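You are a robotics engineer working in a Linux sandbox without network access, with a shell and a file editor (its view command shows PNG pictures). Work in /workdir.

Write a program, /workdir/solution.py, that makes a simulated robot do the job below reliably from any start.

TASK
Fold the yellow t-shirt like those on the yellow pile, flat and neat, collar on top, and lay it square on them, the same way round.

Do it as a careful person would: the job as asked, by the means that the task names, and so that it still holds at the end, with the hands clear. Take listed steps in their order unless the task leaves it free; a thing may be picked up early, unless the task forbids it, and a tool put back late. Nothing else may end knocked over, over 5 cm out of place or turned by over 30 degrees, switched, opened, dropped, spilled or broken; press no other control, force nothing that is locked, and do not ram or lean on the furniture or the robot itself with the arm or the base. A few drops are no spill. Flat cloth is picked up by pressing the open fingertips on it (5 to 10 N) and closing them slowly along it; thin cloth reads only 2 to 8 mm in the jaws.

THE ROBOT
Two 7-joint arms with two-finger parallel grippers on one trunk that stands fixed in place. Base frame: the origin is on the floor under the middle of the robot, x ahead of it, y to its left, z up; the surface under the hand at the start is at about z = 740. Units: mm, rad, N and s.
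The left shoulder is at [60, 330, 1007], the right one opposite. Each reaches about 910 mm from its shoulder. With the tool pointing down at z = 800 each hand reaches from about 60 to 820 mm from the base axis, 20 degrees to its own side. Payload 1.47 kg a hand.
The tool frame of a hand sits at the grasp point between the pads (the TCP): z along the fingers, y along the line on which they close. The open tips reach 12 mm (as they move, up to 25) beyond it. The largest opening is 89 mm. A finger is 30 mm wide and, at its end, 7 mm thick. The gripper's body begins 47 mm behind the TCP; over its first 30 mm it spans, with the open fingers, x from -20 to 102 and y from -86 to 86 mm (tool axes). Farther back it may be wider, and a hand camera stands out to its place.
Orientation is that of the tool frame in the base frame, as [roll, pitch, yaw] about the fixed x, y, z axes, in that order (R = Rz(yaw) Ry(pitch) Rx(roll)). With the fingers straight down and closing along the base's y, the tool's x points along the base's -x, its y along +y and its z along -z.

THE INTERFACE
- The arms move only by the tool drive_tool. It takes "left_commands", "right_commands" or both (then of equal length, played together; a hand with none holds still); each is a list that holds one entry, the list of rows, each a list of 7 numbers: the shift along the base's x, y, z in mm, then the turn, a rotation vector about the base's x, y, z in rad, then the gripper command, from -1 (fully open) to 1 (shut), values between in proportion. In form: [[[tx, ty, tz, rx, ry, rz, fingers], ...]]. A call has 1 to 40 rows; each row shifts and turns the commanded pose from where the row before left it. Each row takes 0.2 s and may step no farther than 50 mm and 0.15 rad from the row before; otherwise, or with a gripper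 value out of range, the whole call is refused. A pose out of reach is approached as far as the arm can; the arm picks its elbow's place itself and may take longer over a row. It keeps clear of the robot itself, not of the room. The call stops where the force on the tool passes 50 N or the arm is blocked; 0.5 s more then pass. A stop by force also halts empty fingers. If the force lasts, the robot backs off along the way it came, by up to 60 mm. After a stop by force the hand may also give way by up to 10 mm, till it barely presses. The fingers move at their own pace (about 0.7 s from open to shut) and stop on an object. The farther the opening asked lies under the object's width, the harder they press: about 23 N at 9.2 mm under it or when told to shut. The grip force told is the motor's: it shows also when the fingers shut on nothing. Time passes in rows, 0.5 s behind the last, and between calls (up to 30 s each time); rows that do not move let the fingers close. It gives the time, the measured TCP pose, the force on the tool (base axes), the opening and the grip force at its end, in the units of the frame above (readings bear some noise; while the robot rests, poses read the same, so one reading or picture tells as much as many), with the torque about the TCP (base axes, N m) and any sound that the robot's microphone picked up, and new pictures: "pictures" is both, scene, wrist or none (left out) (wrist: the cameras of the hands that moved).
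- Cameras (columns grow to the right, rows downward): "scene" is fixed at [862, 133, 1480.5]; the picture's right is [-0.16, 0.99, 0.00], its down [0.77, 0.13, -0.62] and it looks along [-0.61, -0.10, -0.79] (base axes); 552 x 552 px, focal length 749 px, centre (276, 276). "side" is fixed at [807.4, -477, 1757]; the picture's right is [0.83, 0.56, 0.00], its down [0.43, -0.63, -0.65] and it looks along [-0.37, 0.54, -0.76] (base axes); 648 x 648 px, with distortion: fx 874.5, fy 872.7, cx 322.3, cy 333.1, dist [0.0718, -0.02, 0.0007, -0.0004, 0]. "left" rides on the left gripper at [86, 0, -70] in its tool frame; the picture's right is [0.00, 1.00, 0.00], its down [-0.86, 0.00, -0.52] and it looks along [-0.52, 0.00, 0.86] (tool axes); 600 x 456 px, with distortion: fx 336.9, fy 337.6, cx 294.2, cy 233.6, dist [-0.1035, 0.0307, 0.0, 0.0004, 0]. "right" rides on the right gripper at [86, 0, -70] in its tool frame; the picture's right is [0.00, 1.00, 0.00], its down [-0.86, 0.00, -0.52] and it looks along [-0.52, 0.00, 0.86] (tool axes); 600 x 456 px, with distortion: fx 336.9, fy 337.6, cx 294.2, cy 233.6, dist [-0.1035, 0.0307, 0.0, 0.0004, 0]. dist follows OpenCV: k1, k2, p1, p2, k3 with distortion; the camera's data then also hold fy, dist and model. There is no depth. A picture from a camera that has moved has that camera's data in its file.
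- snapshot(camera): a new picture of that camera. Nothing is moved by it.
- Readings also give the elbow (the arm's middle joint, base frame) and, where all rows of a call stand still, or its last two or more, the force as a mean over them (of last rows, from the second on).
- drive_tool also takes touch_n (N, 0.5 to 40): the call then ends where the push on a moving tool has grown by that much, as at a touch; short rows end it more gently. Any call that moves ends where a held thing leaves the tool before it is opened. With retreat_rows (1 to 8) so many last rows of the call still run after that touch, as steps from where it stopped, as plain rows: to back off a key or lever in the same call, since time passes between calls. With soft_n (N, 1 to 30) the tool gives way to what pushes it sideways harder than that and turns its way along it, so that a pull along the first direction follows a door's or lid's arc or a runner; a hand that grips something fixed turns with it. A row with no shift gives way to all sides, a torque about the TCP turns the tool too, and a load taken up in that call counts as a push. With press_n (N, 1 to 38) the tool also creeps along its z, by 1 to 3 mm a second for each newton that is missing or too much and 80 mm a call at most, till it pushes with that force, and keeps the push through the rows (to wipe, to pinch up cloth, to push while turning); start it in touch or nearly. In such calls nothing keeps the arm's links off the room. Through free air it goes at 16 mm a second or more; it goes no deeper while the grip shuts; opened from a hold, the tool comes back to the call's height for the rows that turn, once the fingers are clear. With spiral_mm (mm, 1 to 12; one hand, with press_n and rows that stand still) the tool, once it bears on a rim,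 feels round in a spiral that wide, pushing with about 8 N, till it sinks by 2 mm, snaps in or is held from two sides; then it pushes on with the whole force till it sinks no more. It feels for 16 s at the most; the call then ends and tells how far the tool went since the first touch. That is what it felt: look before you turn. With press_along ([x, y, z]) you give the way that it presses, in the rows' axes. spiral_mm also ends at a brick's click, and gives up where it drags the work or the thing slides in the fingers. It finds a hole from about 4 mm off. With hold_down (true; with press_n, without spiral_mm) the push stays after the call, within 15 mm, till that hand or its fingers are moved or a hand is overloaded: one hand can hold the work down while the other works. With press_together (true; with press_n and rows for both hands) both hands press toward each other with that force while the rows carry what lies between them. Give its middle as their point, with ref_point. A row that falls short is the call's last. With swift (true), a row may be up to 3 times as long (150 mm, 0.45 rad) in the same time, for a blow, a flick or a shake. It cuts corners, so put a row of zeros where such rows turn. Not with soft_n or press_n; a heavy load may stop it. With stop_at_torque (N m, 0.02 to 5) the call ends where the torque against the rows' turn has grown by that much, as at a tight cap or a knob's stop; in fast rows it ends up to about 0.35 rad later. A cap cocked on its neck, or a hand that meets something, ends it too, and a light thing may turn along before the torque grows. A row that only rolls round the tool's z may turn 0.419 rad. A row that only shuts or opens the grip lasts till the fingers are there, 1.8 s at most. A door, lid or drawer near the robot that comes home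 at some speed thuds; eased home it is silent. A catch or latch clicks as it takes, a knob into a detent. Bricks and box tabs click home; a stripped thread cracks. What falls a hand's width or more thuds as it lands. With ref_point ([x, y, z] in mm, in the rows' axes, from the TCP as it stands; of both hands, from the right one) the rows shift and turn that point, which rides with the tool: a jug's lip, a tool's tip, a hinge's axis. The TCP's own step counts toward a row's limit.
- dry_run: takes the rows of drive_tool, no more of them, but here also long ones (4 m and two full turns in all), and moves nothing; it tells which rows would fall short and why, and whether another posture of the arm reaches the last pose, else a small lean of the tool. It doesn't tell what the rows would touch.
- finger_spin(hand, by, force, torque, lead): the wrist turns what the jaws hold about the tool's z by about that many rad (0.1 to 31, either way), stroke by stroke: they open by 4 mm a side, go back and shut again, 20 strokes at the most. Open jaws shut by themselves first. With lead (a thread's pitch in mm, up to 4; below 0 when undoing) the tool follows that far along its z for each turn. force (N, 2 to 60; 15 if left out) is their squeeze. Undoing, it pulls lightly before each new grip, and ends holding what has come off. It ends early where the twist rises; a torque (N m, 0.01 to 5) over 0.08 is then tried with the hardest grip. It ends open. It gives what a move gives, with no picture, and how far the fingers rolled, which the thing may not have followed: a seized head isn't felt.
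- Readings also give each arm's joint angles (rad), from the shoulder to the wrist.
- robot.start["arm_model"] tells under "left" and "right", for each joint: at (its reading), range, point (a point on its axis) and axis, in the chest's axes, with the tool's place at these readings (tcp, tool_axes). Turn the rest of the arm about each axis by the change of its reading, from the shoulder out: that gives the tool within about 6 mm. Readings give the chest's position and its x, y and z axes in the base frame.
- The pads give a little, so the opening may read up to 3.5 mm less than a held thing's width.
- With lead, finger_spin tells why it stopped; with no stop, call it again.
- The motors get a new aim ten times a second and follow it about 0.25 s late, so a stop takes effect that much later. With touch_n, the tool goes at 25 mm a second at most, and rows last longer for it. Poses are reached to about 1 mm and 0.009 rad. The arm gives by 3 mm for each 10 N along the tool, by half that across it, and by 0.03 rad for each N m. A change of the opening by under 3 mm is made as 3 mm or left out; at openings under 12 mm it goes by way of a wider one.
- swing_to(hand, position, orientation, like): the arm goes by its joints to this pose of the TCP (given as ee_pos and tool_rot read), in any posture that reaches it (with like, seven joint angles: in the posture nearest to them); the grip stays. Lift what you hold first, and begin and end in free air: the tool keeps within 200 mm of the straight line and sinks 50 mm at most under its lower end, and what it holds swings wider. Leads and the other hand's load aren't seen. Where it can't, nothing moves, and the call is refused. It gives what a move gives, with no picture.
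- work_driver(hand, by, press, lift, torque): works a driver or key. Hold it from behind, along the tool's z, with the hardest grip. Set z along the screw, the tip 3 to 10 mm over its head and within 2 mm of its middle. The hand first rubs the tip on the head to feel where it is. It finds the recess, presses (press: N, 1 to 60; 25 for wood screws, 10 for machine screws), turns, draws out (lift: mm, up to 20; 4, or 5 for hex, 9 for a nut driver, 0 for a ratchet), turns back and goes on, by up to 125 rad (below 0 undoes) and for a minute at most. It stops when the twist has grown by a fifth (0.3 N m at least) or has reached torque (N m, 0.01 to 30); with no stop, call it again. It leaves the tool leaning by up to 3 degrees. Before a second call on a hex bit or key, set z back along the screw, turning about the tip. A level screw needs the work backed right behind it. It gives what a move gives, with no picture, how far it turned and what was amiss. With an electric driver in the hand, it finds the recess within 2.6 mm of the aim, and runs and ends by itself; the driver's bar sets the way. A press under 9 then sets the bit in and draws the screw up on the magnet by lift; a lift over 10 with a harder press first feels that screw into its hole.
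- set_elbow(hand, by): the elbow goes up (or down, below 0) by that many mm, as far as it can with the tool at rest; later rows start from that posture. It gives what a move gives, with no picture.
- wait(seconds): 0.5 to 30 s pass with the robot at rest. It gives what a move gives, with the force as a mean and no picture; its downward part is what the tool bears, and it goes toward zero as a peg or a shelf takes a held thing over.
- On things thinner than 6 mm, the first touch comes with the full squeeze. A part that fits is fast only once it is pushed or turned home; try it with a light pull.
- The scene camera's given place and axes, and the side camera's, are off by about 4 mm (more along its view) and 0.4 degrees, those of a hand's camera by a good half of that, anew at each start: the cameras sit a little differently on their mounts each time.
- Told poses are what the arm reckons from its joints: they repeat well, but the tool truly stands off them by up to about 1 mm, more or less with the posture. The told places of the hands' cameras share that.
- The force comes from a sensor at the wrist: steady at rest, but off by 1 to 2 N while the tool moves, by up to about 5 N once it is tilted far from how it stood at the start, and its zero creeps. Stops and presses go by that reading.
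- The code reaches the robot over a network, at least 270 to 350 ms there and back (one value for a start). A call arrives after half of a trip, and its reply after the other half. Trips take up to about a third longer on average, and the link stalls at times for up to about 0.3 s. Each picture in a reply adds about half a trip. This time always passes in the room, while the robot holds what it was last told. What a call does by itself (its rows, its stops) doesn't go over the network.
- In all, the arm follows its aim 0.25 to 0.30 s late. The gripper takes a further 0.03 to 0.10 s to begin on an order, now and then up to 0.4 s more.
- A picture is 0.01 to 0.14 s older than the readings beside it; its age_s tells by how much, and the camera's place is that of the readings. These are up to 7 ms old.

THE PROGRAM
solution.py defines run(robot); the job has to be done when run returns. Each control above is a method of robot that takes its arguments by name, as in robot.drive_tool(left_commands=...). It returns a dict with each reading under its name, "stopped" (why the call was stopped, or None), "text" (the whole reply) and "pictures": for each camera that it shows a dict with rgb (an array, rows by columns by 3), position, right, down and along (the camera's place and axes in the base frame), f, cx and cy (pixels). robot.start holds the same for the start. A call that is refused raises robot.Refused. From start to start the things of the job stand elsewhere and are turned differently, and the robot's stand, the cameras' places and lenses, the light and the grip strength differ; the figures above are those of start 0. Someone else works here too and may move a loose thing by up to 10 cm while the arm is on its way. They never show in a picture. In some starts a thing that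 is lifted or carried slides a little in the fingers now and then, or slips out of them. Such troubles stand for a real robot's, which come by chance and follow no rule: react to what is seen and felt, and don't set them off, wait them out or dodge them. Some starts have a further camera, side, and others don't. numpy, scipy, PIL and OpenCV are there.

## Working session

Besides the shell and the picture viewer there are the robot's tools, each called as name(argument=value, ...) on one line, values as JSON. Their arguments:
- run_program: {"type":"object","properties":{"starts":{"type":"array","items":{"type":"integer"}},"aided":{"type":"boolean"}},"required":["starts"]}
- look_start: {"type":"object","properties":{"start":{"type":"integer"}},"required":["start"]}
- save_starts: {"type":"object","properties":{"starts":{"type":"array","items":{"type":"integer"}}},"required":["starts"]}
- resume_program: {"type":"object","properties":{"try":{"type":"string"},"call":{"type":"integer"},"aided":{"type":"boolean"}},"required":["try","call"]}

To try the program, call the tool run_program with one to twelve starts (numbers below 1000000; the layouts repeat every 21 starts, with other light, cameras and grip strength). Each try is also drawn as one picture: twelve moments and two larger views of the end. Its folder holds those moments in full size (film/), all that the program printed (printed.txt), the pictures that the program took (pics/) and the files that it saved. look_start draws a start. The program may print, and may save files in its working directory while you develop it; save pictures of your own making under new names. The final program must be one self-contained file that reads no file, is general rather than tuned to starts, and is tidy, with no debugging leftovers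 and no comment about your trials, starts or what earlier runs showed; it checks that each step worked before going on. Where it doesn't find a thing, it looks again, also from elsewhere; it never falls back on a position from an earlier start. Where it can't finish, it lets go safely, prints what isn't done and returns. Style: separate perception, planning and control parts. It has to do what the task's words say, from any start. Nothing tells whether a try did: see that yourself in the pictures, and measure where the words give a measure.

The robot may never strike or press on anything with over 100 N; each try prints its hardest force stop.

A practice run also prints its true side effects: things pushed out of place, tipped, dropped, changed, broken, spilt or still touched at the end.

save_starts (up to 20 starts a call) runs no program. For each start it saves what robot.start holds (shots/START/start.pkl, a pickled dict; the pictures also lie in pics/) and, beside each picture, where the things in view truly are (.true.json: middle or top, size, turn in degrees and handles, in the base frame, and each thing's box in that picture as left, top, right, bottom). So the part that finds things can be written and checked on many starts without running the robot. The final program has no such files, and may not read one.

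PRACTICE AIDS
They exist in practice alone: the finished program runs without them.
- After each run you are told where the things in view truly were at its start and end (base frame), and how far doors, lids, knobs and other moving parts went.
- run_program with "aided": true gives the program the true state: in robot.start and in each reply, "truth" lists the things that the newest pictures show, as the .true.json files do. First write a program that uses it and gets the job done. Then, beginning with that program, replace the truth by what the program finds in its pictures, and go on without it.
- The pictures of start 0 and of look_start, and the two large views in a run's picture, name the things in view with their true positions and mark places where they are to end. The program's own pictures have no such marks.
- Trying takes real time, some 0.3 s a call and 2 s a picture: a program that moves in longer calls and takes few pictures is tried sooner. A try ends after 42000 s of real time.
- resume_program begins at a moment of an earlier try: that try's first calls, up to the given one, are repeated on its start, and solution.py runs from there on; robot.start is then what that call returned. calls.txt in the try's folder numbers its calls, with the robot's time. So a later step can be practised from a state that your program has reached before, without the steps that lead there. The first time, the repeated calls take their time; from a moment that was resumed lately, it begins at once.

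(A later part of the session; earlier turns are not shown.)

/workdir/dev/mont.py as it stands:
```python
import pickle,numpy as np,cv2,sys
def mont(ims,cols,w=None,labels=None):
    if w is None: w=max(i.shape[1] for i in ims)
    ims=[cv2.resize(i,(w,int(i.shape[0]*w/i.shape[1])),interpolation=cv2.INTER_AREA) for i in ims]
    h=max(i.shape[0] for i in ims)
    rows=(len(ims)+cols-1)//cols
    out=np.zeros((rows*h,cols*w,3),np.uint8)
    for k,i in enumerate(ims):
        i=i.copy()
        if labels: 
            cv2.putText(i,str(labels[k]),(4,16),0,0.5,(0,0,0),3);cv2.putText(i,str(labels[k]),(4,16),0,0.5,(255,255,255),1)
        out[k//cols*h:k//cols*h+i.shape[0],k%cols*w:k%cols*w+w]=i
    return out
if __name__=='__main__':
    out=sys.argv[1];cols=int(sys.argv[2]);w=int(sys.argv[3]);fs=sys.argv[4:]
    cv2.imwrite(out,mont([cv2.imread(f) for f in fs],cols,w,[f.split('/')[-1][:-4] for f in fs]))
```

View /workdir/view/all_scene.png

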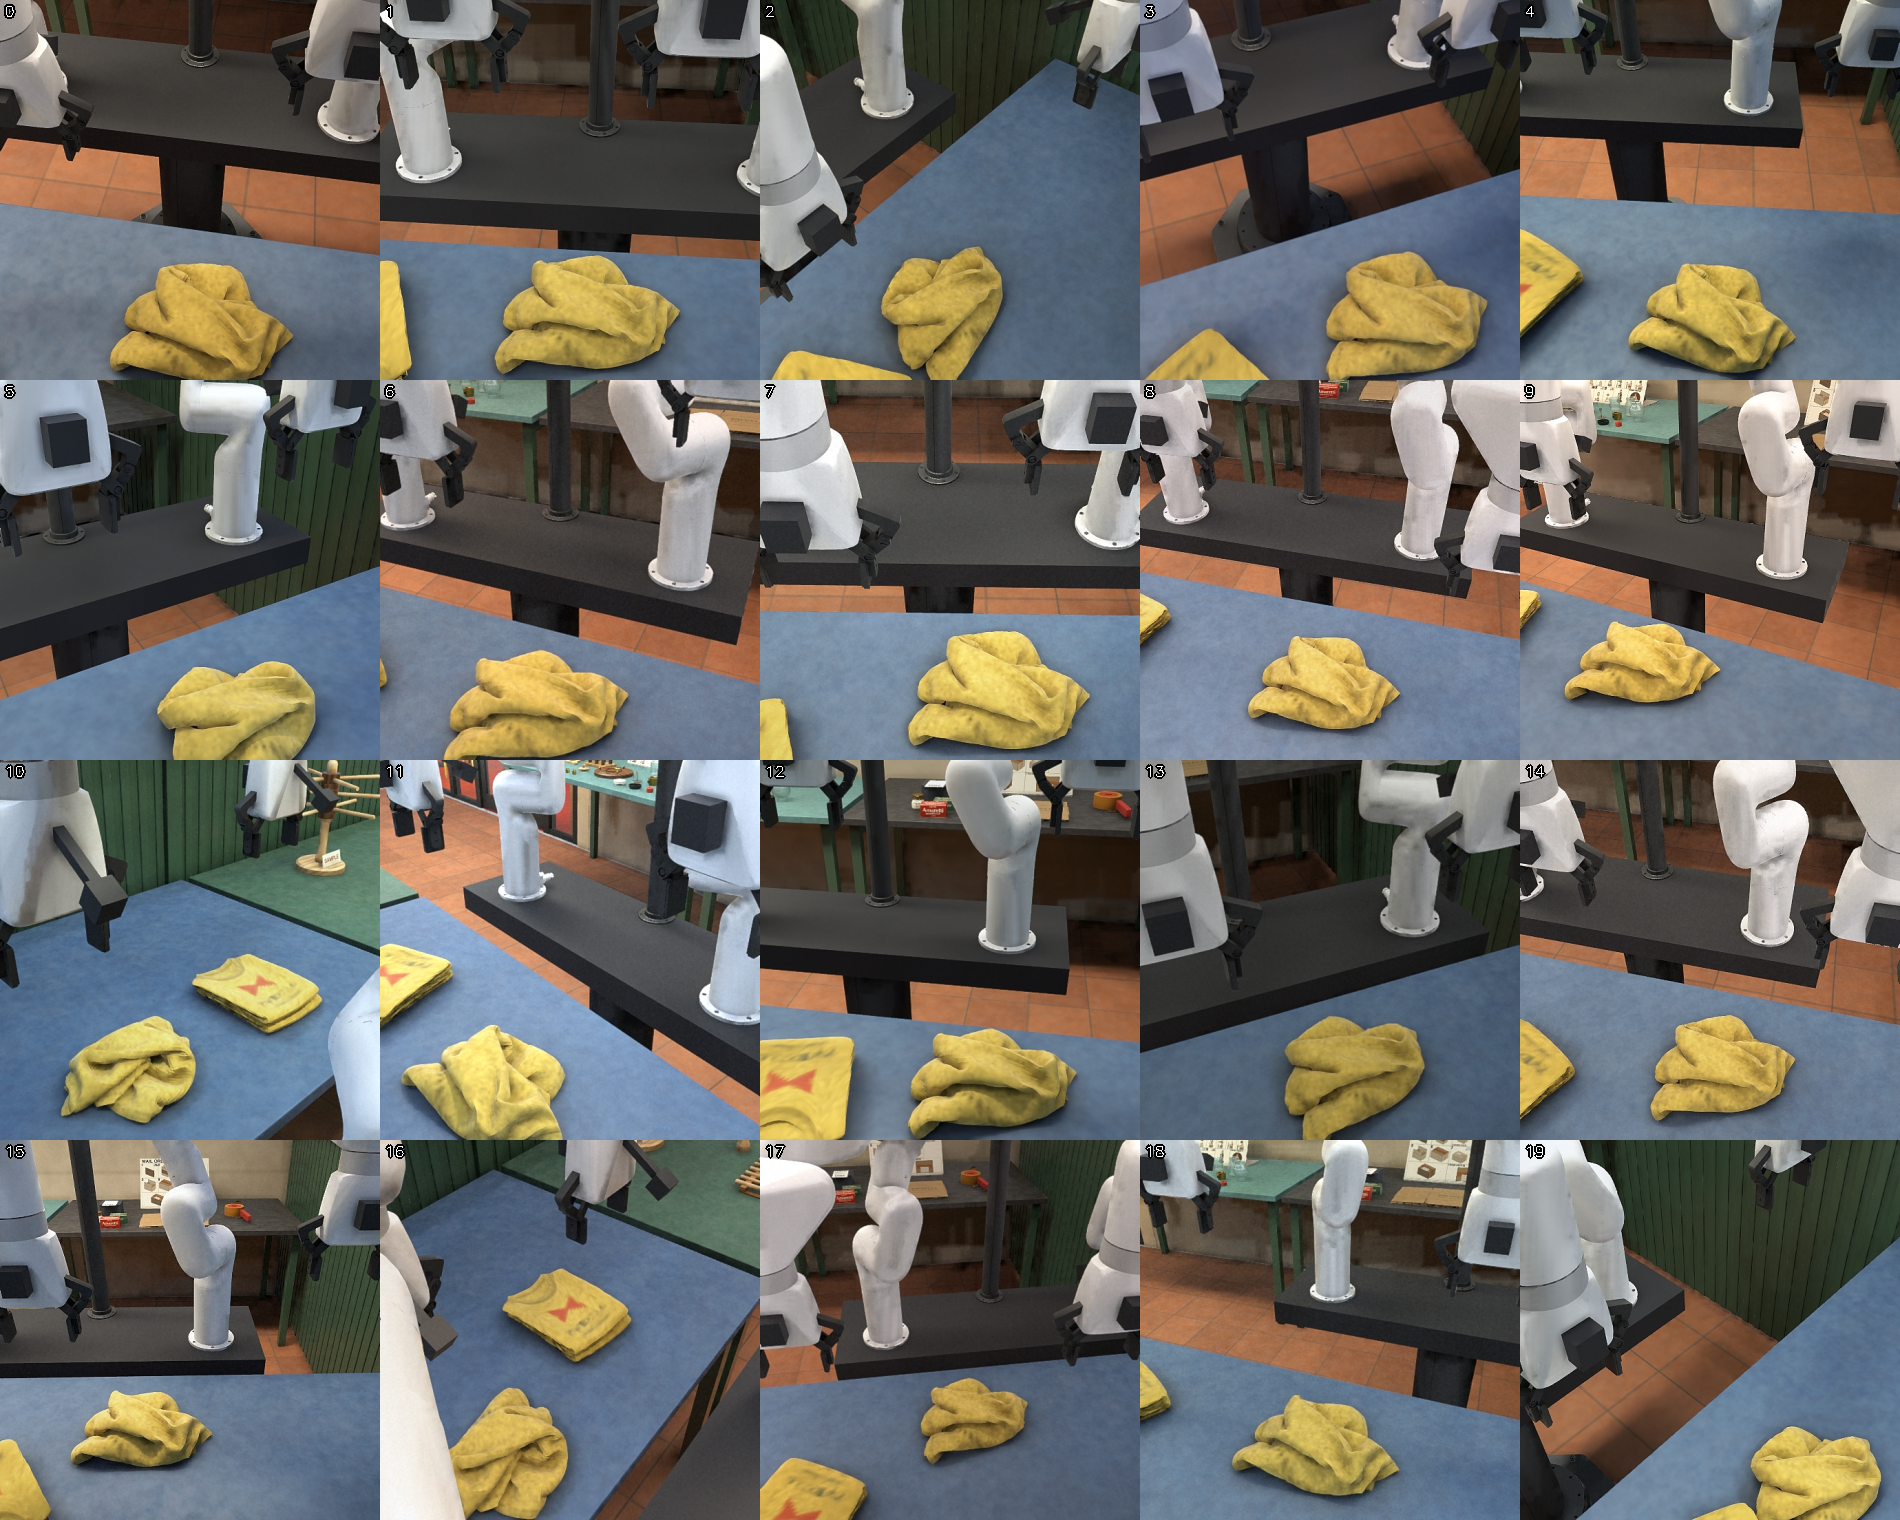

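View /workdir/view/all_right.png

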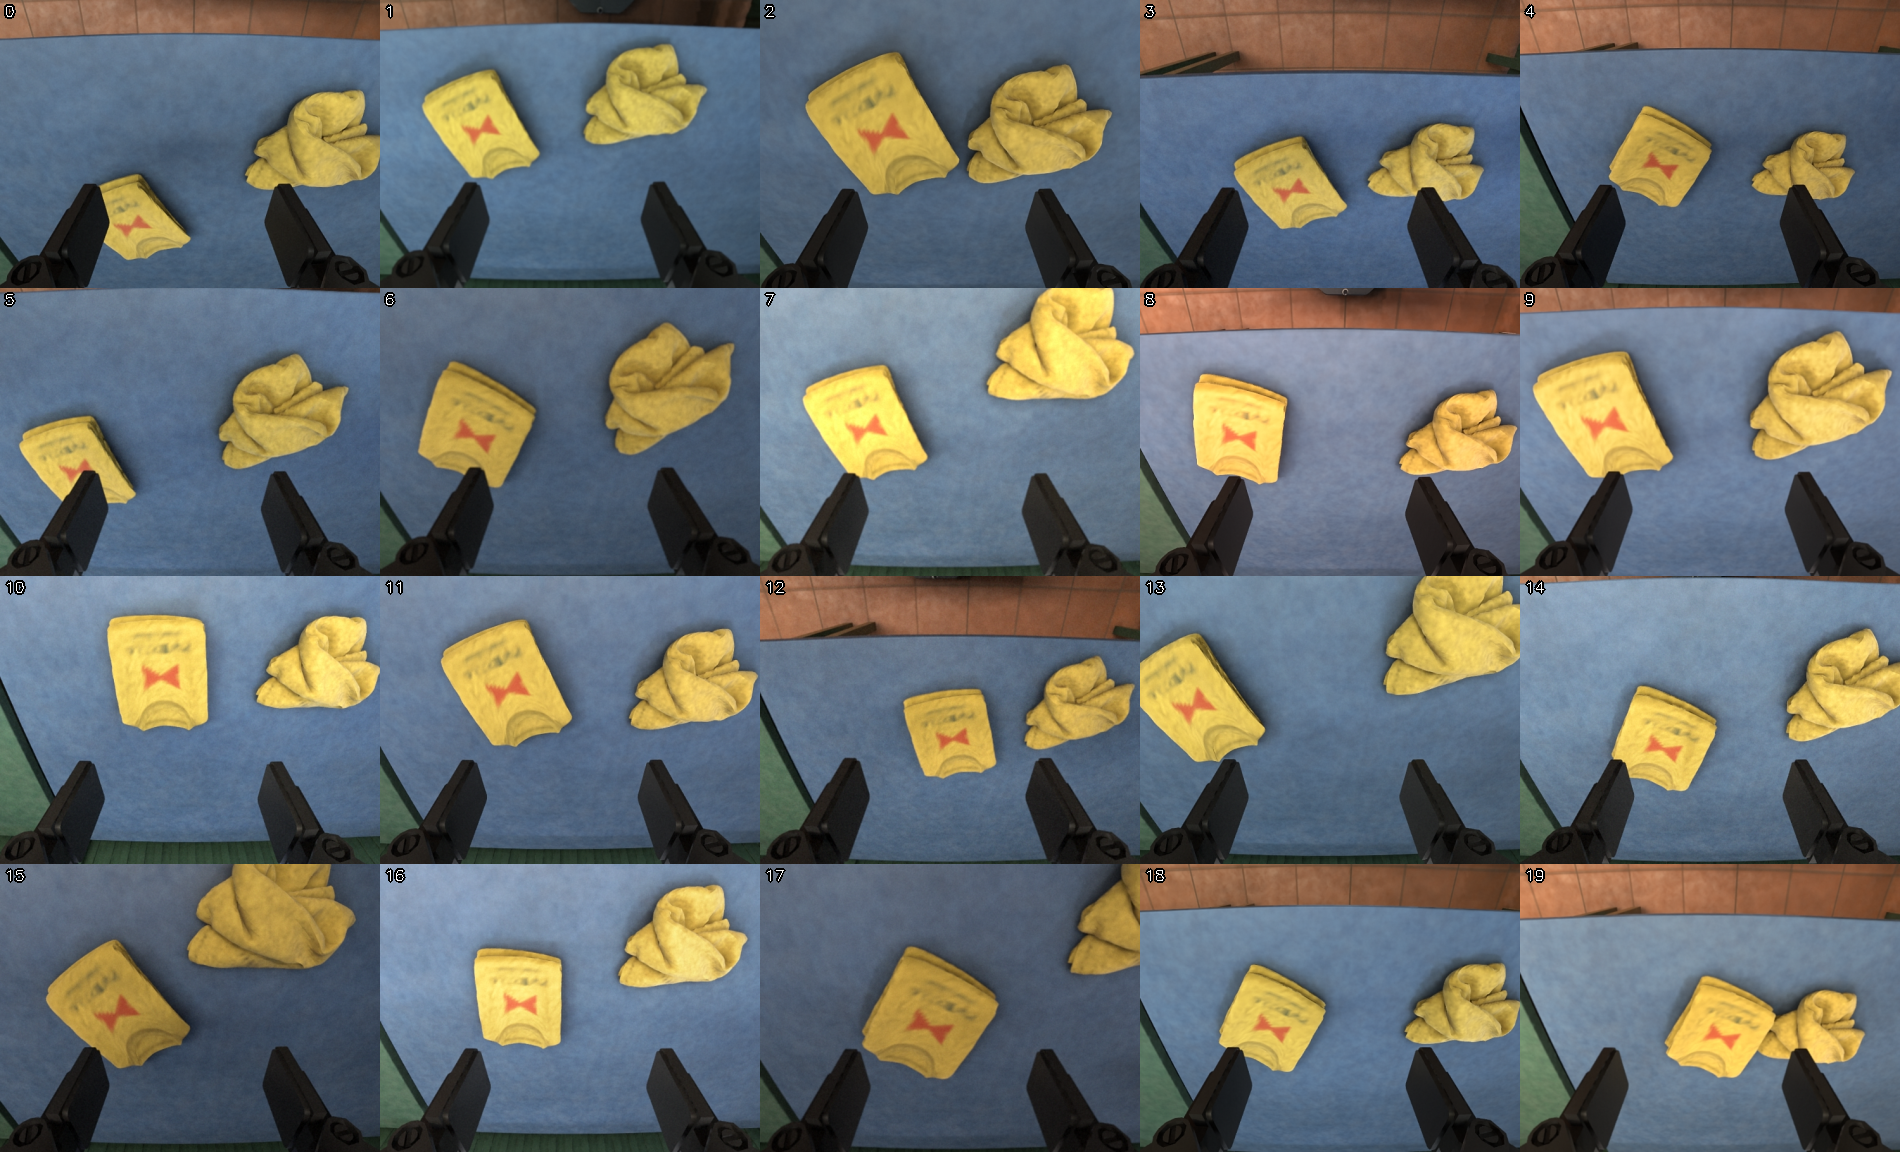

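```bash
cd /workdir; which gcc g++ cc clang; python3 -c "import torch" ; python3 -c "import numba"; python3 -c "import matplotlib"; python3 - <<'E'
import sys;sys.path.insert(0,'dev')
from mont import *
import json
ims=[]
for i,cam,name in [(7,'scene',0),(10,'scene',0),(16,'side',0),(10,'right',1),(10,'scene',1),(2,'right',1)]:
    im=pickle.load(open(f'shots/{i}/start.pkl','rb'))['pictures'][cam]['rgb'][...,::-1]
    t=json.load(open(f'shots/{i}/pics/000_{cam}.true.json'))['things'][name]
    b=t['box'];cx,cy=(b[0]+b[2])//2,(b[1]+b[3])//2;r=max(b[2]-b[0],b[3]-b[1])//2+5
    im=cv2.copyMakeBorder(im,300,300,300,300,0)[cy+300-r:cy+300+r,cx+300-r:cx+300+r]
    ims.append(cv2.resize(im,(600,600),interpolation=cv2.INTER_CUBIC))
cv2.imwrite('view/a.png',mont(ims,3))
E
```

```text
which: no gcc in (/usr/local/sbin:/usr/local/bin:/usr/sbin:/usr/bin:/sbin:/bin)
which: no g++ in (/usr/local/sbin:/usr/local/bin:/usr/sbin:/usr/bin:/sbin:/bin)
which: no cc in (/usr/local/sbin:/usr/local/bin:/usr/sbin:/usr/bin:/sbin:/bin)
which: no clang in (/usr/local/sbin:/usr/local/bin:/usr/sbin:/usr/bin:/sbin:/bin)
Traceback (most recent call last):
  File "<string>", line 1, in <module>
    import torch
ModuleNotFoundError: No module named 'torch'
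Traceback (most recent call last):
  File "<string>", line 1, in <module>
    import numba
ModuleNotFoundError: No module named 'numba'
Traceback (most recent call last):
  File "<string>", line 1, in <module>
    import matplotlib
ModuleNotFoundError: No module named 'matplotlib'
```

View /workdir/view/a.png

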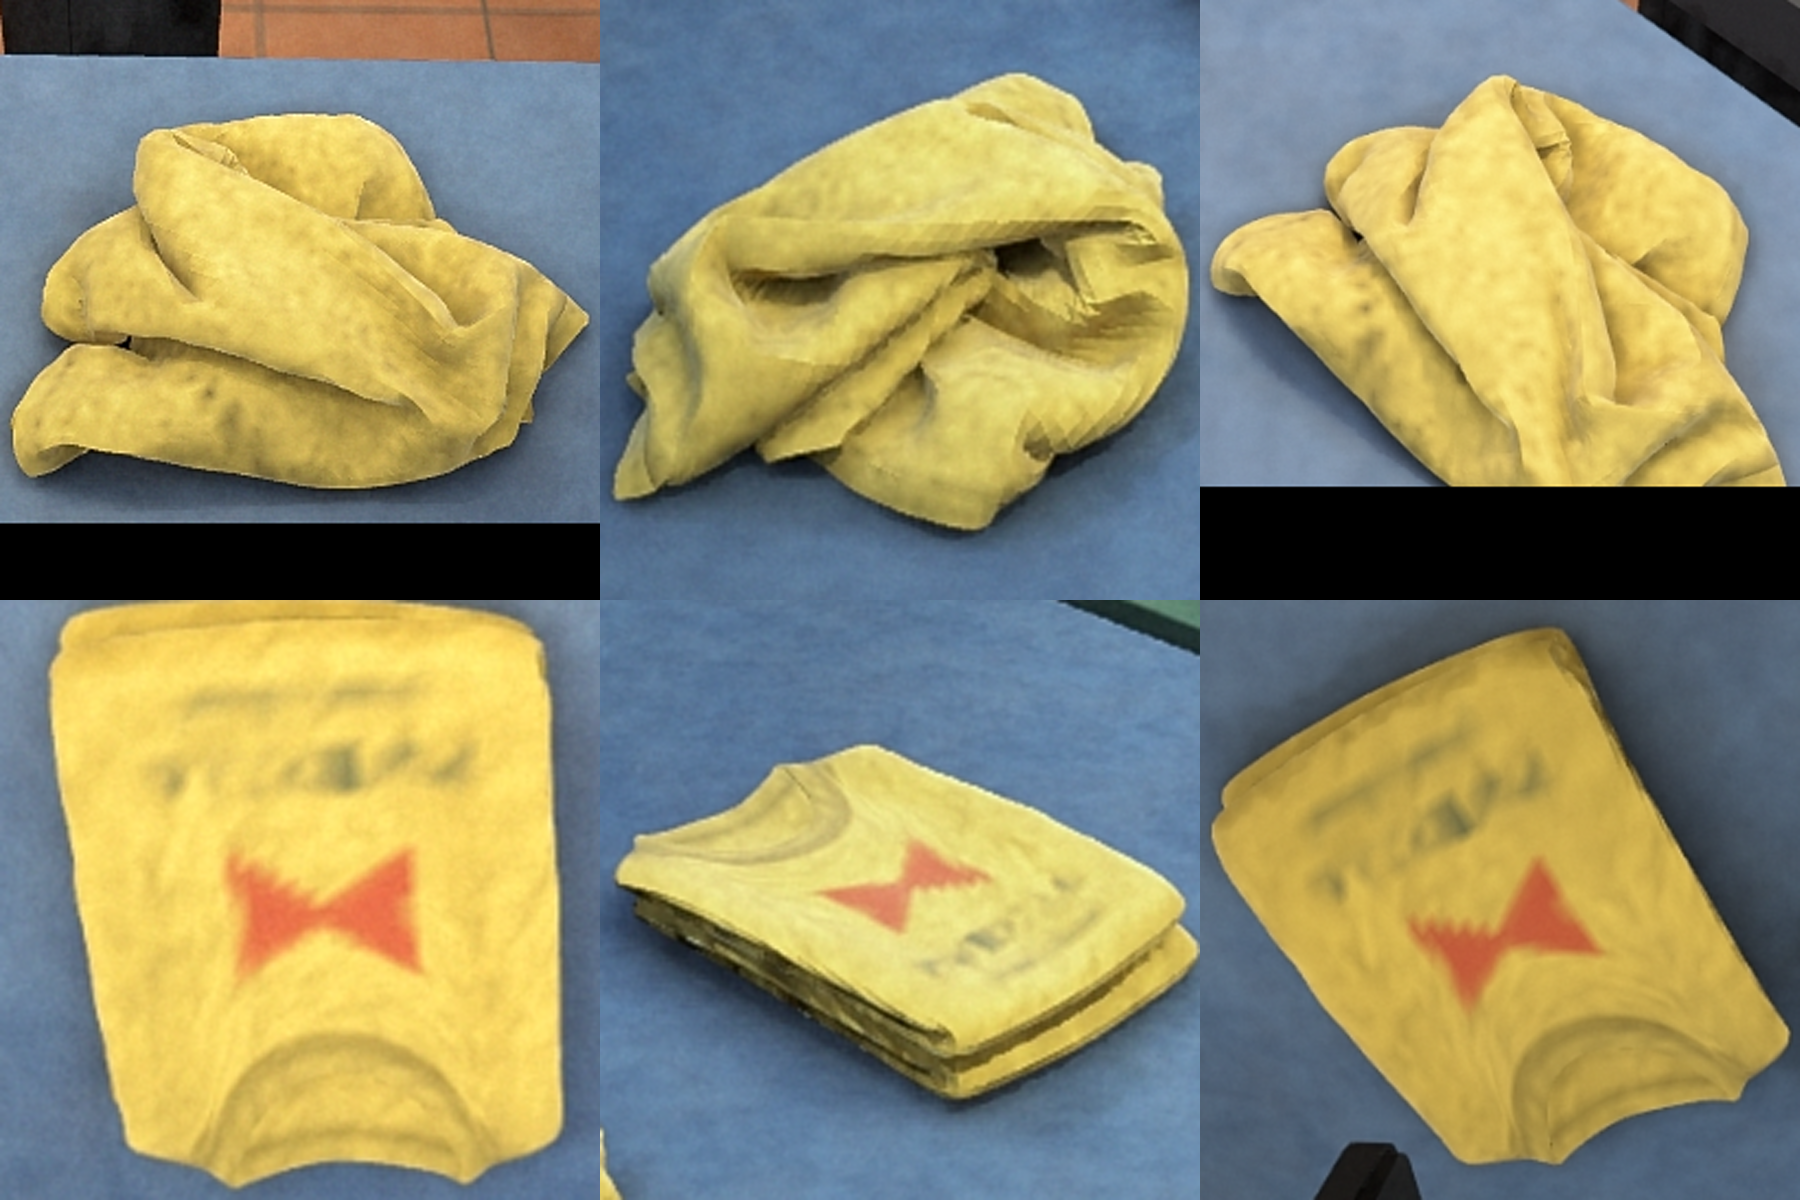

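```bash
cd /workdir; cat > dev/lib.py <<'E'
import time, pickle
import numpy as np, cv2
from scipy.spatial.transform import Rotation as Rot
np.set_printoptions(precision=2, suppress=True, linewidth=200)
TZ=740.
def tool(az, tilt=0., roll=0.):
    """fingers lean by tilt toward azimuth az; camera on the upper (outer) side; roll about tool z"""
    R0=np.array([[1,0,0],[0,-1,0],[0,0,-1.]])
    return (Rot.from_euler('z',az)*Rot.from_euler('y',-tilt)).as_matrix()@R0@Rot.from_euler('z',roll).as_matrix()
def project(pic,P):
    d=np.asarray(P,float)-pic['position']
    z=d@pic['along'];x=d@pic['right']/z;y=d@pic['down']/z
    if 'dist' in pic:
        k1,k2,p1,p2,k3=pic['dist'];r2=x*x+y*y;g=1+k1*r2+k2*r2*r2+k3*r2**3
        x,y=x*g+2*p1*x*y+p2*(r2+2*x*x),y*g+p1*(r2+2*y*y)+2*p2*x*y
    u=pic['f']*x+pic['cx'];v=pic.get('fy',pic['f'])*y+pic['cy']
    return np.stack([np.where(z>1,u,-1e4),np.where(z>1,v,-1e4)],-1)
def rays(pic,uv):
    K=np.array([[pic['f'],0,pic['cx']],[0,pic.get('fy',pic['f']),pic['cy']],[0,0,1]])
    n=cv2.undistortPoints(np.asarray(uv,float).reshape(-1,1,2),K,np.asarray(pic.get('dist',np.zeros(5)),float))[:,0]
    return n[:,:1]*pic['right']+n[:,1:]*pic['down']+pic['along']
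def onplane(pic,uv,z=TZ):
    r=rays(pic,uv);return pic['position']+r*((z-pic['position'][2])/r[:,2:])
def ortho(pic,z=TZ,x0=150,x1=1100,y0=-750,y1=800,s=1.5):
    X,Y=np.meshgrid(np.arange(x1,x0,-s),np.arange(y1,y0,-s),indexing='ij')
    uv=project(pic,np.stack([X,Y,np.full_like(X,z)],-1)).astype(np.float32)
    return cv2.remap(pic['rgb'],uv[...,0],uv[...,1],cv2.INTER_LINEAR)
def gcmd(w): return float(np.clip(1-2*w/89.,-1,1))
class Rig:
    def __init__(s,robot):
        s.r=robot;s.last=robot.start;s.t0=time.time();s.n=0
        s.g={h:(1. if s.last[h+'_finger_force']>5 else gcmd(s.last[h+'_gripper_width'])) for h in('left','right')}
    def pos(s,h): return np.array(s.last[h+'_ee_pos'],float)
    def rot(s,h): return Rot.from_euler('xyz',s.last[h+'_tool_rot']).as_matrix()
    def log(s,tag):
        l=s.last
        print(f"[{tag}] t={l['t']:.1f} real={time.time()-s.t0:.0f} stop={l['stopped']}",*[f"{h[0]}:{s.pos(h)} F{l[h+'_force']} w{l[h+'_gripper_width']}" for h in('left','right')],flush=True)
    def rows(s,h,way,n):
        p,R=s.pos(h),s.rot(h);out=[]
        for (q,Q,g),k in zip(way,n):
            q=p if q is None else np.array(q,float);Q=R if Q is None else Q
            g0=s.g[h];g=g0 if g is None else g
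            rv=Rot.from_matrix(Q@R.T).as_rotvec()
            out+=[[*((q-p)/k),*(rv/k),g0+(g-g0)*(i+1)/k] for i in range(k)]
            p,R=q,Q;s.g[h]=g
        return [[float(v) for v in r] for r in out]
    def move(s,step=45.,turn=.14,minrows=1,tag='move',**kw):
        ways={h:kw.pop(h) for h in('left','right') if h in kw}
        ways={h:([w] if isinstance(w,tuple) else w) for h,w in ways.items()}
        ways={h:[tuple(x)+(None,)*(3-len(x)) for x in w] for h,w in ways.items()}
        m=len(next(iter(ways.values())));n=list(np.broadcast_to(minrows,m))
        for h,w in ways.items():
            p,R=s.pos(h),s.rot(h)
            for i,(q,Q,g) in enumerate(w):
                q=p if q is None else np.array(q,float);Q=R if Q is None else Q
                n[i]=int(max(n[i],np.ceil(np.linalg.norm(q-p)/step),np.ceil(Rot.from_matrix(Q@R.T).magnitude()/turn)));p,R=q,Q
        rows={h:s.rows(h,w,n) for h,w in ways.items()}
        for i in range(0,sum(n),40):
            s.last=s.r.drive_tool(**{h+'_commands':[r[i:i+40]] for h,r in rows.items()},**kw)
            if s.last['stopped']: break
        s.log(tag);return s.last
    def swing(s,h,p,R,like=None):
        kw={} if like is None else {'like':list(map(float,like))}
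        s.last=s.r.swing_to(hand=h,position=[float(v) for v in p],orientation=Rot.from_matrix(R).as_euler('xyz').tolist(),**kw);s.log('swing');print('  q',s.last[h+'_joint angles'])
    def snap(s,cam,name=None):
        r=s.r.snapshot(camera=cam);p=r['pictures'][cam]
        s.n+=1
        pickle.dump((p,r.get('truth'),{k:v for k,v in s.last.items() if k not in('pictures','truth')}),open(f'p{s.n:02d}_{name or cam}.pkl','wb'))
        t=r.get('truth')
        if t:
            t=t['things'] if isinstance(t,dict) else t
            for x in t:
                if 'school' in x['name']: print('  truth',{k:v for k,v in x.items() if k in('own_corners','neck','lies_open','top_z')})
        return p
    def wait(s,t): s.last=s.r.wait(seconds=t);s.log('wait')
E
cat > dev/e1.py <<'E'
def run(robot):
    g=Rig(robot)
    print(robot.start.get('truth'))
    g.swing('right',[350,-500,1100],tool(-.3,.3))
    g.swing('left',[600,150,1250],tool(0,.54))
    g.snap('left')
    g.move(left=([549,94,850],tool(-.3),gcmd(70)))
    g.move(left=([549,94,740],),touch_n=6.,tag='touch')
    print(g.last['text'])
    g.move(left=(None,None,1.),minrows=8,press_n=6.,tag='close')
    print(g.last['text'])
    g.move(left=([549,94,1000],),tag='lift')
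    g.snap('side')
    g.move(left=([549,150,1350],tool(-.3,1.)),tag='lift')
    g.move(right=([300,-350,1000],tool(1.,1.9)),tag='look')
    g.snap('side');g.snap('right');g.snap('scene')
    g.wait(2)
    g.snap('right')
E
cat dev/lib.py dev/e1.py > solution.py
```

```text
(no output)
```

run_program(starts=[0], aided=true)

```text
start 0: the program ran to its end; ended at 34 s after 15 calls; force stops 0; side effects: school tee is still touched; picture: runs/003_start0/film.png
truly, at the start (base frame, mm): yellow school t-shirt middle [549.0, 94.0, 766.0], its own corners (two of the hem, then the upper outer ends) [[565.0, 84.0, 741.0], [543.0, 147.0, 741.0], [528.0, 186.0, 745.0], [600.0, 9.0, 741.0]], the middle of its top edge [570.0, 207.0, 741.0], 24% lying open; folded yellow t-shirt middle [739.0, -244.0, 771.0], turned -61.0 degrees; folded yellow t-shirt middle [741.0, -256.0, 750.0], turned -64.0 degrees
truly, at the end (base frame, mm): yellow school t-shirt middle [588.0, 132.0, 1318.0], its own corners (two of the hem, then the upper outer ends) [[603.0, 127.0, 1336.0], [631.0, 121.0, 1279.0], [612.0, 157.0, 1257.0], [618.0, 112.0, 1322.0]], the middle of its top edge [645.0, 185.0, 1262.0], 10% lying open
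e commanded pose now lies on the row's line, as far along as the tool got
[close] t=19.8 real=135 stop=None l:[551.2  94.2 783.1] F[0.5, 0.8, 7.1] w15.7 r:[ 349.7 -499.9 1099.9] F[0.3, -0.2, 0.5] w88.7
t: 19.8
left_ee_pos: [551.2, 94.2, 783.1]
left_tool_rot: [-3.135, -0.002, -0.297]
left_force: [0.5, 0.8, 7.1]
left_mean force: [0.53, 1.31, 7.36]
left_torque: [0.12, 0.05, -0.04]
left_gripper_width: 15.7
left_finger_force: 22.8
left_joint angles: [0.382, 0.501, 0.072, 1.93, -0.063, 0.71, 0.195]
left_elbow: [232.0, 256.9, 1239.1]
right_ee_pos: [349.7, -499.9, 1099.9]
right_tool_rot: [-3.14, -0.302, -0.297]
right_force: [0.3, -0.2, 0.5]
right_mean force: [0.3, -0.08, 0.54]
right_torque: [0.04, 0.07, 0.01]
right_gripper_width: 88.7
right_finger_force: 0.1
right_joint angles: [-1.038, -0.768, 0.295, 2.353, 0.363, 1.278, -0.56]
right_elbow: [-11.9, -178.0, 1252.8]
left joints allow a turn about the tool's z of: [3.84, -3.491]
chest position: [0.0, 0.0, 1006.8]
chest axes: [[1.0, 0.0, 0.0001], [0.0, 1.0, 0.0], [-0.0001, 0.0, 1.0]]
[lift] t=21.7 real=168 stop=None l:[546.7  94.5 996.2] F[0.3, -0.1, -0.4] w14.8 r:[ 349.8 -499.9 1099.9] F[0.0, 0.1, 0.2] w88.7
  truth {'top_z': 1010.0, 'own_corners': [[567.0, 85.0, 946.0], [547.0, 103.0, 885.0], [514.0, 133.0, 898.0], [601.0, 57.0, 901.0]], 'lies_open': 0.16, 'neck': [558.0, 154.0, 874.0]}
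[lift] t=25.4 real=238 stop=None l:[ 549.2  148.4 1349. ] F[0.0, -0.1, -0.8] w14.4 r:[ 349.8 -499.9 1099.9] F[0.1, 0.4, -0.2] w88.7
[look] t=29.2 real=294 stop=None l:[ 549.7  148.7 1349.2] F[0.2, -0.2, -0.9] w14.4 r:[ 300.5 -350.2  999.2] F[3.1, 1.0, 2.2] w88.7
  truth {'top_z': 1401.0, 'own_corners': [[603.0, 127.0, 1336.0], [633.0, 123.0, 1279.0], [612.0, 158.0, 1257.0], [618.0, 112.0, 1322.0]], 'lies_open': 0.1, 'neck': [645.0, 185.0, 1262.0]}
  truth {'top_z': 1401.0, 'own_corners': [[603.0, 127.0, 1336.0], [629.0, 120.0, 1279.0], [612.0, 157.0, 1257.0], [619.0, 112.0, 1322.0]], 'lies_open': 0.1, 'neck': [646.0, 185.0, 1262.0]}
  truth {'top_z': 1401.0, 'own_corners': [[603.0, 127.0, 1336.0], [631.0, 120.0, 1279.0], [612.0, 157.0, 1257.0], [619.0, 112.0, 1322.0]], 'lies_open': 0.1, 'neck': [645.0, 185.0, 1262.0]}
[wait] t=33.5 real=366 stop=None l:[ 549.4  148.6 1349.4] F[0.1, -0.2, -0.8] w14.4 r:[ 300.4 -350.3  999.3] F[2.8, 1.1, 2.2] w88.7
  truth {'top_z': 1401.0, 'own_corners': [[603.0, 127.0, 1336.0], [631.0, 121.0, 1279.0], [612.0, 158.0, 1257.0], [619.0, 112.0, 1322.0]], 'lies_open': 0.1, 'neck': [645.0, 185.0, 1262.0]}
```

```bash
cd /workdir; ls -R runs/003_start0; cat runs/003_start0/calls.txt; head -50 runs/003_start0/printed.txt
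```

```text
runs/003_start0:
calls.txt
film
film.png
p01_left.pkl
p02_side.pkl
p03_side.pkl
p04_right.pkl
p05_scene.pkl
p06_right.pkl
pics
printed.txt
solution.py

runs/003_start0/film:
00_0s.png
01_8s.png
02_8s.png
03_16s.png
04_16s.png
05_22s.png
06_22s.png
07_29s.png
08_29s.png
09_30s.png
10_30s.png
11_34s.png

runs/003_start0/pics:
000_left.json
000_left.png
000_right.json
000_right.png
000_scene.json
000_scene.png
000_side.json
000_side.png
004_left.json
004_left.png
011_side.json
011_side.png
015_side.json
015_side.png
016_right.json
016_right.png
017_scene.json
017_scene.png
019_right.json
019_right.png
1 3.2 s swing_to
2 7.8 s swing_to
3 8.1 s snapshot
4 11.7 s drive_tool
5 16.0 s drive_tool
6 19.8 s drive_tool
7 21.7 s drive_tool
8 22.0 s snapshot
9 25.4 s drive_tool
10 29.2 s drive_tool
11 29.6 s snapshot
12 30.1 s snapshot
13 30.5 s snapshot
14 33.5 s wait
15 33.7 s snapshot
[{'name': 'yellow school t-shirt', 'centre': [549.0, 94.0, 766.0], 'corners': [[629.0, -15.0, 747.0], [603.0, 195.0, 748.0], [446.0, 150.0, 745.0], [473.0, 29.0, 771.0]], 'top_z': 813.0, 'own_corners': [[565.0, 84.0, 741.0], [543.0, 147.0, 741.0], [528.0, 186.0, 745.0], [600.0, 9.0, 741.0]], 'lies_open': 0.24, 'neck': [570.0, 207.0, 741.0]}, {'name': 'folded yellow t-shirt', 'centre': [739.0, -244.0, 771.0], 'size': [189.0, 229.0, 21.0], 'yaw': -61.0, 'tilt': 0, 'foot_top_z': [761.0, 782.0]}, {'name': 'folded yellow t-shirt', 'centre': [741.0, -256.0, 750.0], 'size': [189.0, 229.0, 21.0], 'yaw': -64.0, 'tilt': 0, 'foot_top_z': [738.0, 762.0]}]
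[swing] t=3.2 real=2 stop=None l:[ 400.6  231.3 1079.5] F[-0.1, -0.1, -0.1] w88.7 r:[ 349.6 -500.1 1099.9] F[0.5, 0.8, 0.0] w88.7
  q [-1.04, -0.768, 0.295, 2.353, 0.365, 1.278, -0.559]
[swing] t=7.8 real=5 stop=None l:[ 600.1  150.8 1250. ] F[0.0, -0.2, 0.2] w88.7 r:[ 349.8 -499.9 1099.9] F[0.4, 0.4, 0.2] w88.7
  q [0.382, 0.01, 0.016, 1.414, -0.213, 1.216, 0.417]
  truth {'top_z': 813.0, 'own_corners': [[565.0, 84.0, 741.0], [543.0, 147.0, 741.0], [528.0, 186.0, 745.0], [600.0, 9.0, 741.0]], 'lies_open': 0.24, 'neck': [570.0, 207.0, 741.0]}
[move] t=11.7 real=9 stop=None l:[549.   92.6 849.4] F[0.3, -0.2, 0.3] w69.1 r:[ 349.8 -499.9 1099.9] F[0.1, 0.1, 0.5] w88.7
[touch] t=16.0 real=52 stop=stopped in row 3 (left hand): the force on the tool changed by as much as was asked; the commanded pose now lies on the row's line, as far along as the tool got l:[550.2  93.5 776.9] F[0.2, 0.2, 4.2] w69.7 r:[ 349.7 -499.9 1099.9] F[0.4, -0.1, 0.5] w88.7
t: 16.0
left_ee_pos: [550.2, 93.5, 776.9]
left_tool_rot: [-3.138, 0.0, -0.294]
left_force: [0.2, 0.2, 4.2]
left_torque: [0.06, 0.08, 0.01]
left_gripper_width: 69.7
left_finger_force: 0.6
left_joint angles: [0.382, 0.513, 0.072, 1.934, -0.061, 0.696, 0.199]
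left_elbow: [234.0, 255.9, 1237.0]
right_ee_pos: [349.7, -499.9, 1099.9]
right_tool_rot: [-3.14, -0.302, -0.297]
right_force: [0.4, -0.1, 0.5]
right_torque: [0.02, 0.09, 0.0]
right_gripper_width: 88.7
right_finger_force: 0.1
right_joint angles: [-1.038, -0.768, 0.295, 2.353, 0.363, 1.278, -0.56]
right_elbow: [-11.9, -178.0, 1252.8]
left joints allow a turn about the tool's z of: [3.84, -3.491]
chest position: [0.0, 0.0, 1006.8]
chest axes: [[1.0, 0.0, 0.0001], [0.0, 1.0, 0.0], [-0.0001, 0.0, 1.0]]
stopped in row 3 (left hand): the force on the tool changed by as much as was asked; the commanded pose now lies on the row's line, as far along as the tool got
[close] t=19.8 real=135 stop=None l:[551.2  94.2 783.1] F[0.5, 0.8, 7.1] w15.7 r:[ 349.7 -499.9 1099.9] F[0.3, -0.2, 0.5] w88.7
t: 19.8
left_ee_pos: [551.2, 94.2, 783.1]
left_tool_rot: [-3.135, -0.002, -0.297]
left_force: [0.5, 0.8, 7.1]
left_mean force: [0.53, 1.31, 7.36]
left_torque: [0.12, 0.05, -0.04]
left_gripper_width: 15.7
left_finger_force: 22.8
left_joint angles: [0.382, 0.501, 0.072, 1.93, -0.063, 0.71, 0.195]
left_elbow: [232.0, 256.9, 1239.1]
right_ee_pos: [349.7, -499.9, 1099.9]
right_tool_rot: [-3.14, -0.302, -0.297]
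right_force: [0.3, -0.2, 0.5]
right_mean force: [0.3, -0.08, 0.54]
right_torque: [0.04, 0.07, 0.01]
right_gripper_width: 88.7
right_finger_force: 0.1
right_joint angles: [-1.038, -0.768, 0.295, 2.353, 0.363, 1.278, -0.56]
right_elbow: [-11.9, -178.0, 1252.8]
left joints allow a turn about the tool's z of: [3.84, -3.491]
```

View /workdir/runs/003_start0/film.png

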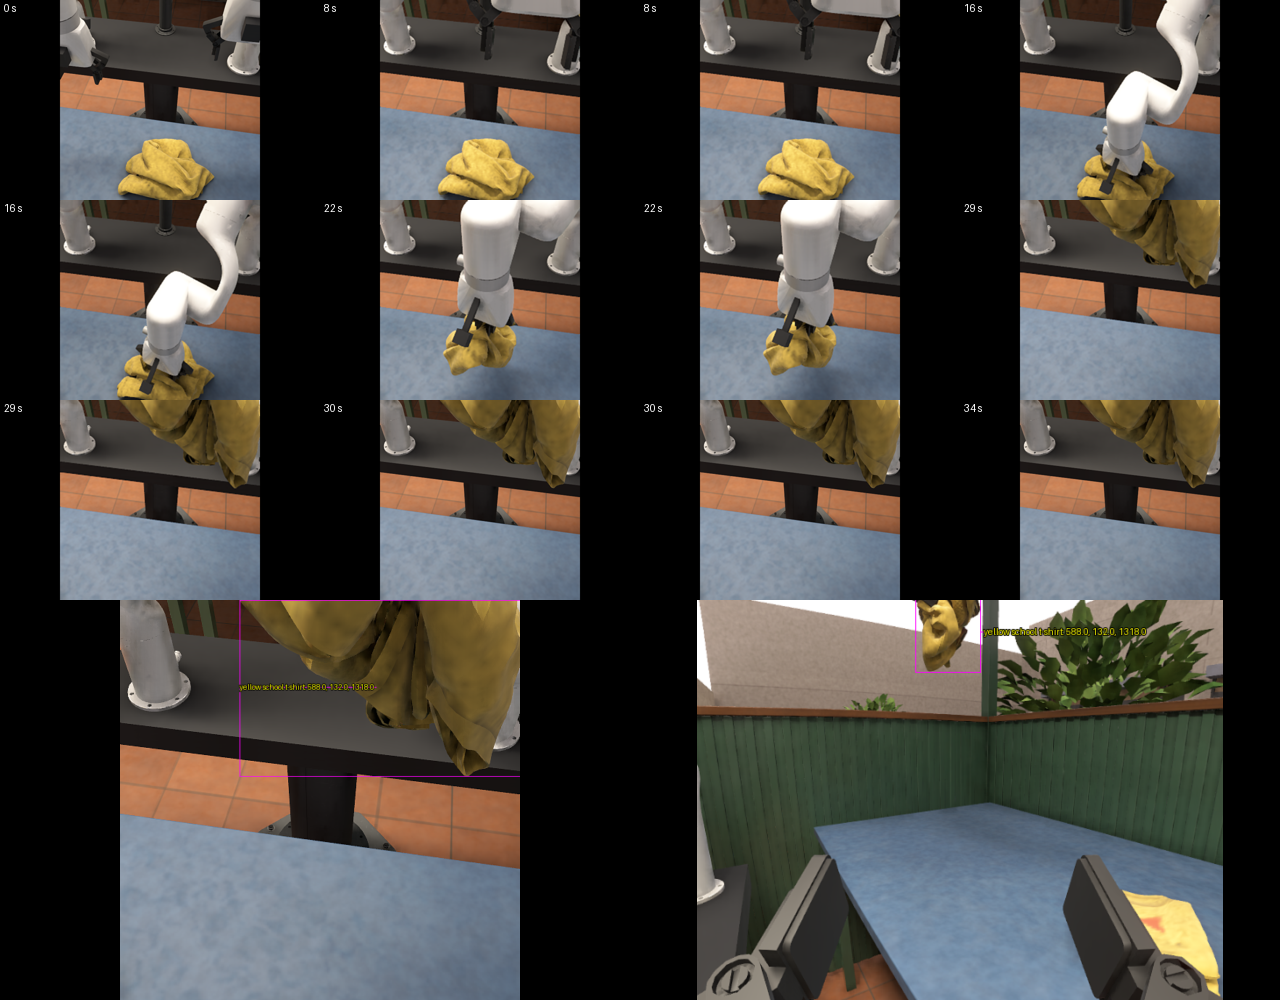

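```bash
cd /workdir; cat > dev/lay.py <<'E'
import sys,json,glob;sys.path.insert(0,'dev')
from lib import *
from mont import mont
ims=[]
for i in range(20):
    s=pickle.load(open(f'shots/{i}/start.pkl','rb'))
    acc=None
    for c in ['scene','side','left','right']:
        o=ortho(s['pictures'][c],x0=0,x1=1500,y0=-1300,y1=1300,s=5)
        f=o.astype(int);blue=(f[...,2]>f[...,0]+12)&(f[...,2]>50);yel=(f[...,0]>f[...,2]+50)&(f[...,1]>f[...,2]+50)
        if acc is None: acc=o.copy()
        m=(blue|yel)|(acc.sum(-1)==0);acc[m]=o[m]
        if c=='scene': B=blue
        else: B=B|blue
    xs=1500-5*np.arange(300);ys=1300-5*np.arange(520)
    B=cv2.morphologyEx(B.astype(np.uint8),cv2.MORPH_OPEN,np.ones((5,5)))
    n,l,st,_=cv2.connectedComponentsWithStats(B);B=l==1+st[1:,4].argmax()
    th=[t for f in glob.glob(f'shots/{i}/pics/*.true.json') for t in json.load(open(f))['things']]
    sh=[t for t in th if 'school' in t['name']][0];p=[t for t in th if t['centre'][2]==771][0]
    print(i,'table x',xs[B.any(1)].min(),xs[B.any(1)].max(),'y',ys[B.any(0)].min(),ys[B.any(0)].max(),'shirt',sh['centre'][:2],'pile',p['centre'][:2],p['yaw'])
    for y in(330,-330): cv2.circle(acc,(int((1300-y)/5),int((1500-60)/5)),int(830/5),(255,255,255),1)
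    ims.append(acc[...,::-1])
cv2.imwrite('view/a.png',mont(ims,4,labels=list(range(20))))
E
python3 dev/lay.py
cat > dev/e2.py <<'E'
def shirt(truth):
    t=truth['things'] if isinstance(truth,dict) else truth
    return [x for x in t if 'school' in x['name']][0]
def run(robot):
    g=Rig(robot)
    s=shirt(robot.start['truth']);c=np.array(s['centre'])
    mode={549:0,528:1,514:2,523:3}[int(c[0])]
    sl=np.array(s['own_corners'][3]);nk=np.array(s['neck'])
    cs=np.array(s['corners']);tip=cs[np.linalg.norm(cs-sl,axis=1).argmin()]
    if mode==1: tip=nk
    if mode==2: tip=cs[0+np.argmin(cs[:,0])]
    if mode==3: tip=sl
    d=(c-tip)[:2];d/=np.linalg.norm(d)
    p=tip[:2]+d*(15 if mode!=3 else 0)
    az=np.arctan2(d[1],d[0]);az=(az+np.pi/2+.3)%np.pi-np.pi/2-.3
    g.swing('right',[400,-330,1050],tool(1.2,1.9))
    g.swing('left',[p[0],p[1],900],tool(az))
    g.move(left=([*p,820],None,gcmd(55)))
    g.move(left=([*p,775],None,gcmd(55)))
    g.move(left=(None,None,1.),minrows=6,press_n=6.,tag='close')
    g.move(left=[([*p,950],),([560,150,1400],tool(-.3,1.3))],tag='lift')
    g.snap('right');g.snap('side')
    g.move(left=[([560,150,1320],),(None,),([560,150,1420],),(None,)]*2,step=140,swift=True,tag='shake')
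    g.snap('right');g.snap('side')
E
cat dev/lib.py dev/e2.py > solution.py
```

```text
0 table x 370 1225 y -635 750 shirt [549.0, 94.0] pile [739.0, -244.0] -61.0
1 table x 270 1130 y -730 650 shirt [412.0, -12.0] pile [474.0, -332.0] -69.0
2 table x 270 1130 y -630 750 shirt [519.0, 5.0] pile [520.0, -234.0] -65.0
3 table x 420 1190 y -680 690 shirt [612.0, 36.0] pile [668.0, -254.0] -64.0
4 table x 410 1280 y -380 1000 shirt [685.0, 267.0] pile [666.0, -83.0] -121.0
5 table x 320 1160 y -675 690 shirt [529.0, 17.0] pile [649.0, -370.0] -73.0
6 table x 315 1195 y -435 935 shirt [506.0, 222.0] pile [587.0, -122.0] -121.0
7 table x 270 1140 y -635 745 shirt [425.0, 92.0] pile [571.0, -250.0] -73.0
8 table x 315 1185 y -520 850 shirt [528.0, 194.0] pile [523.0, -263.0] -105.0
9 table x 370 1240 y -305 955 shirt [514.0, 199.0] pile [553.0, -150.0] -75.0
10 table x 155 1135 y -380 995 shirt [499.0, 291.0] pile [518.0, -25.0] -88.0
11 table x 275 1130 y -480 895 shirt [523.0, 223.0] pile [532.0, -122.0] -69.0
12 table x 365 1225 y -380 995 shirt [516.0, 330.0] pile [594.0, 60.0] -78.0
13 table x 220 1090 y -675 700 shirt [393.0, 39.0] pile [519.0, -392.0] -64.0
14 table x 270 1130 y -425 945 shirt [454.0, 303.0] pile [582.0, -54.0] -115.0
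15 table x 220 1075 y -495 890 shirt [413.0, 165.0] pile [578.0, -73.0] -56.0
16 table x 215 1080 y -585 800 shirt [391.0, 120.0] pile [521.0, -201.0] -95.0
17 table x 225 1080 y -875 490 shirt [389.0, -152.0] pile [585.0, -488.0] -118.0
18 table x 420 1275 y -875 505 shirt [619.0, -165.0] pile [660.0, -584.0] -120.0
19 table x 420 1280 y -385 995 shirt [660.0, 253.0] pile [668.0, 37.0] -114.0
```

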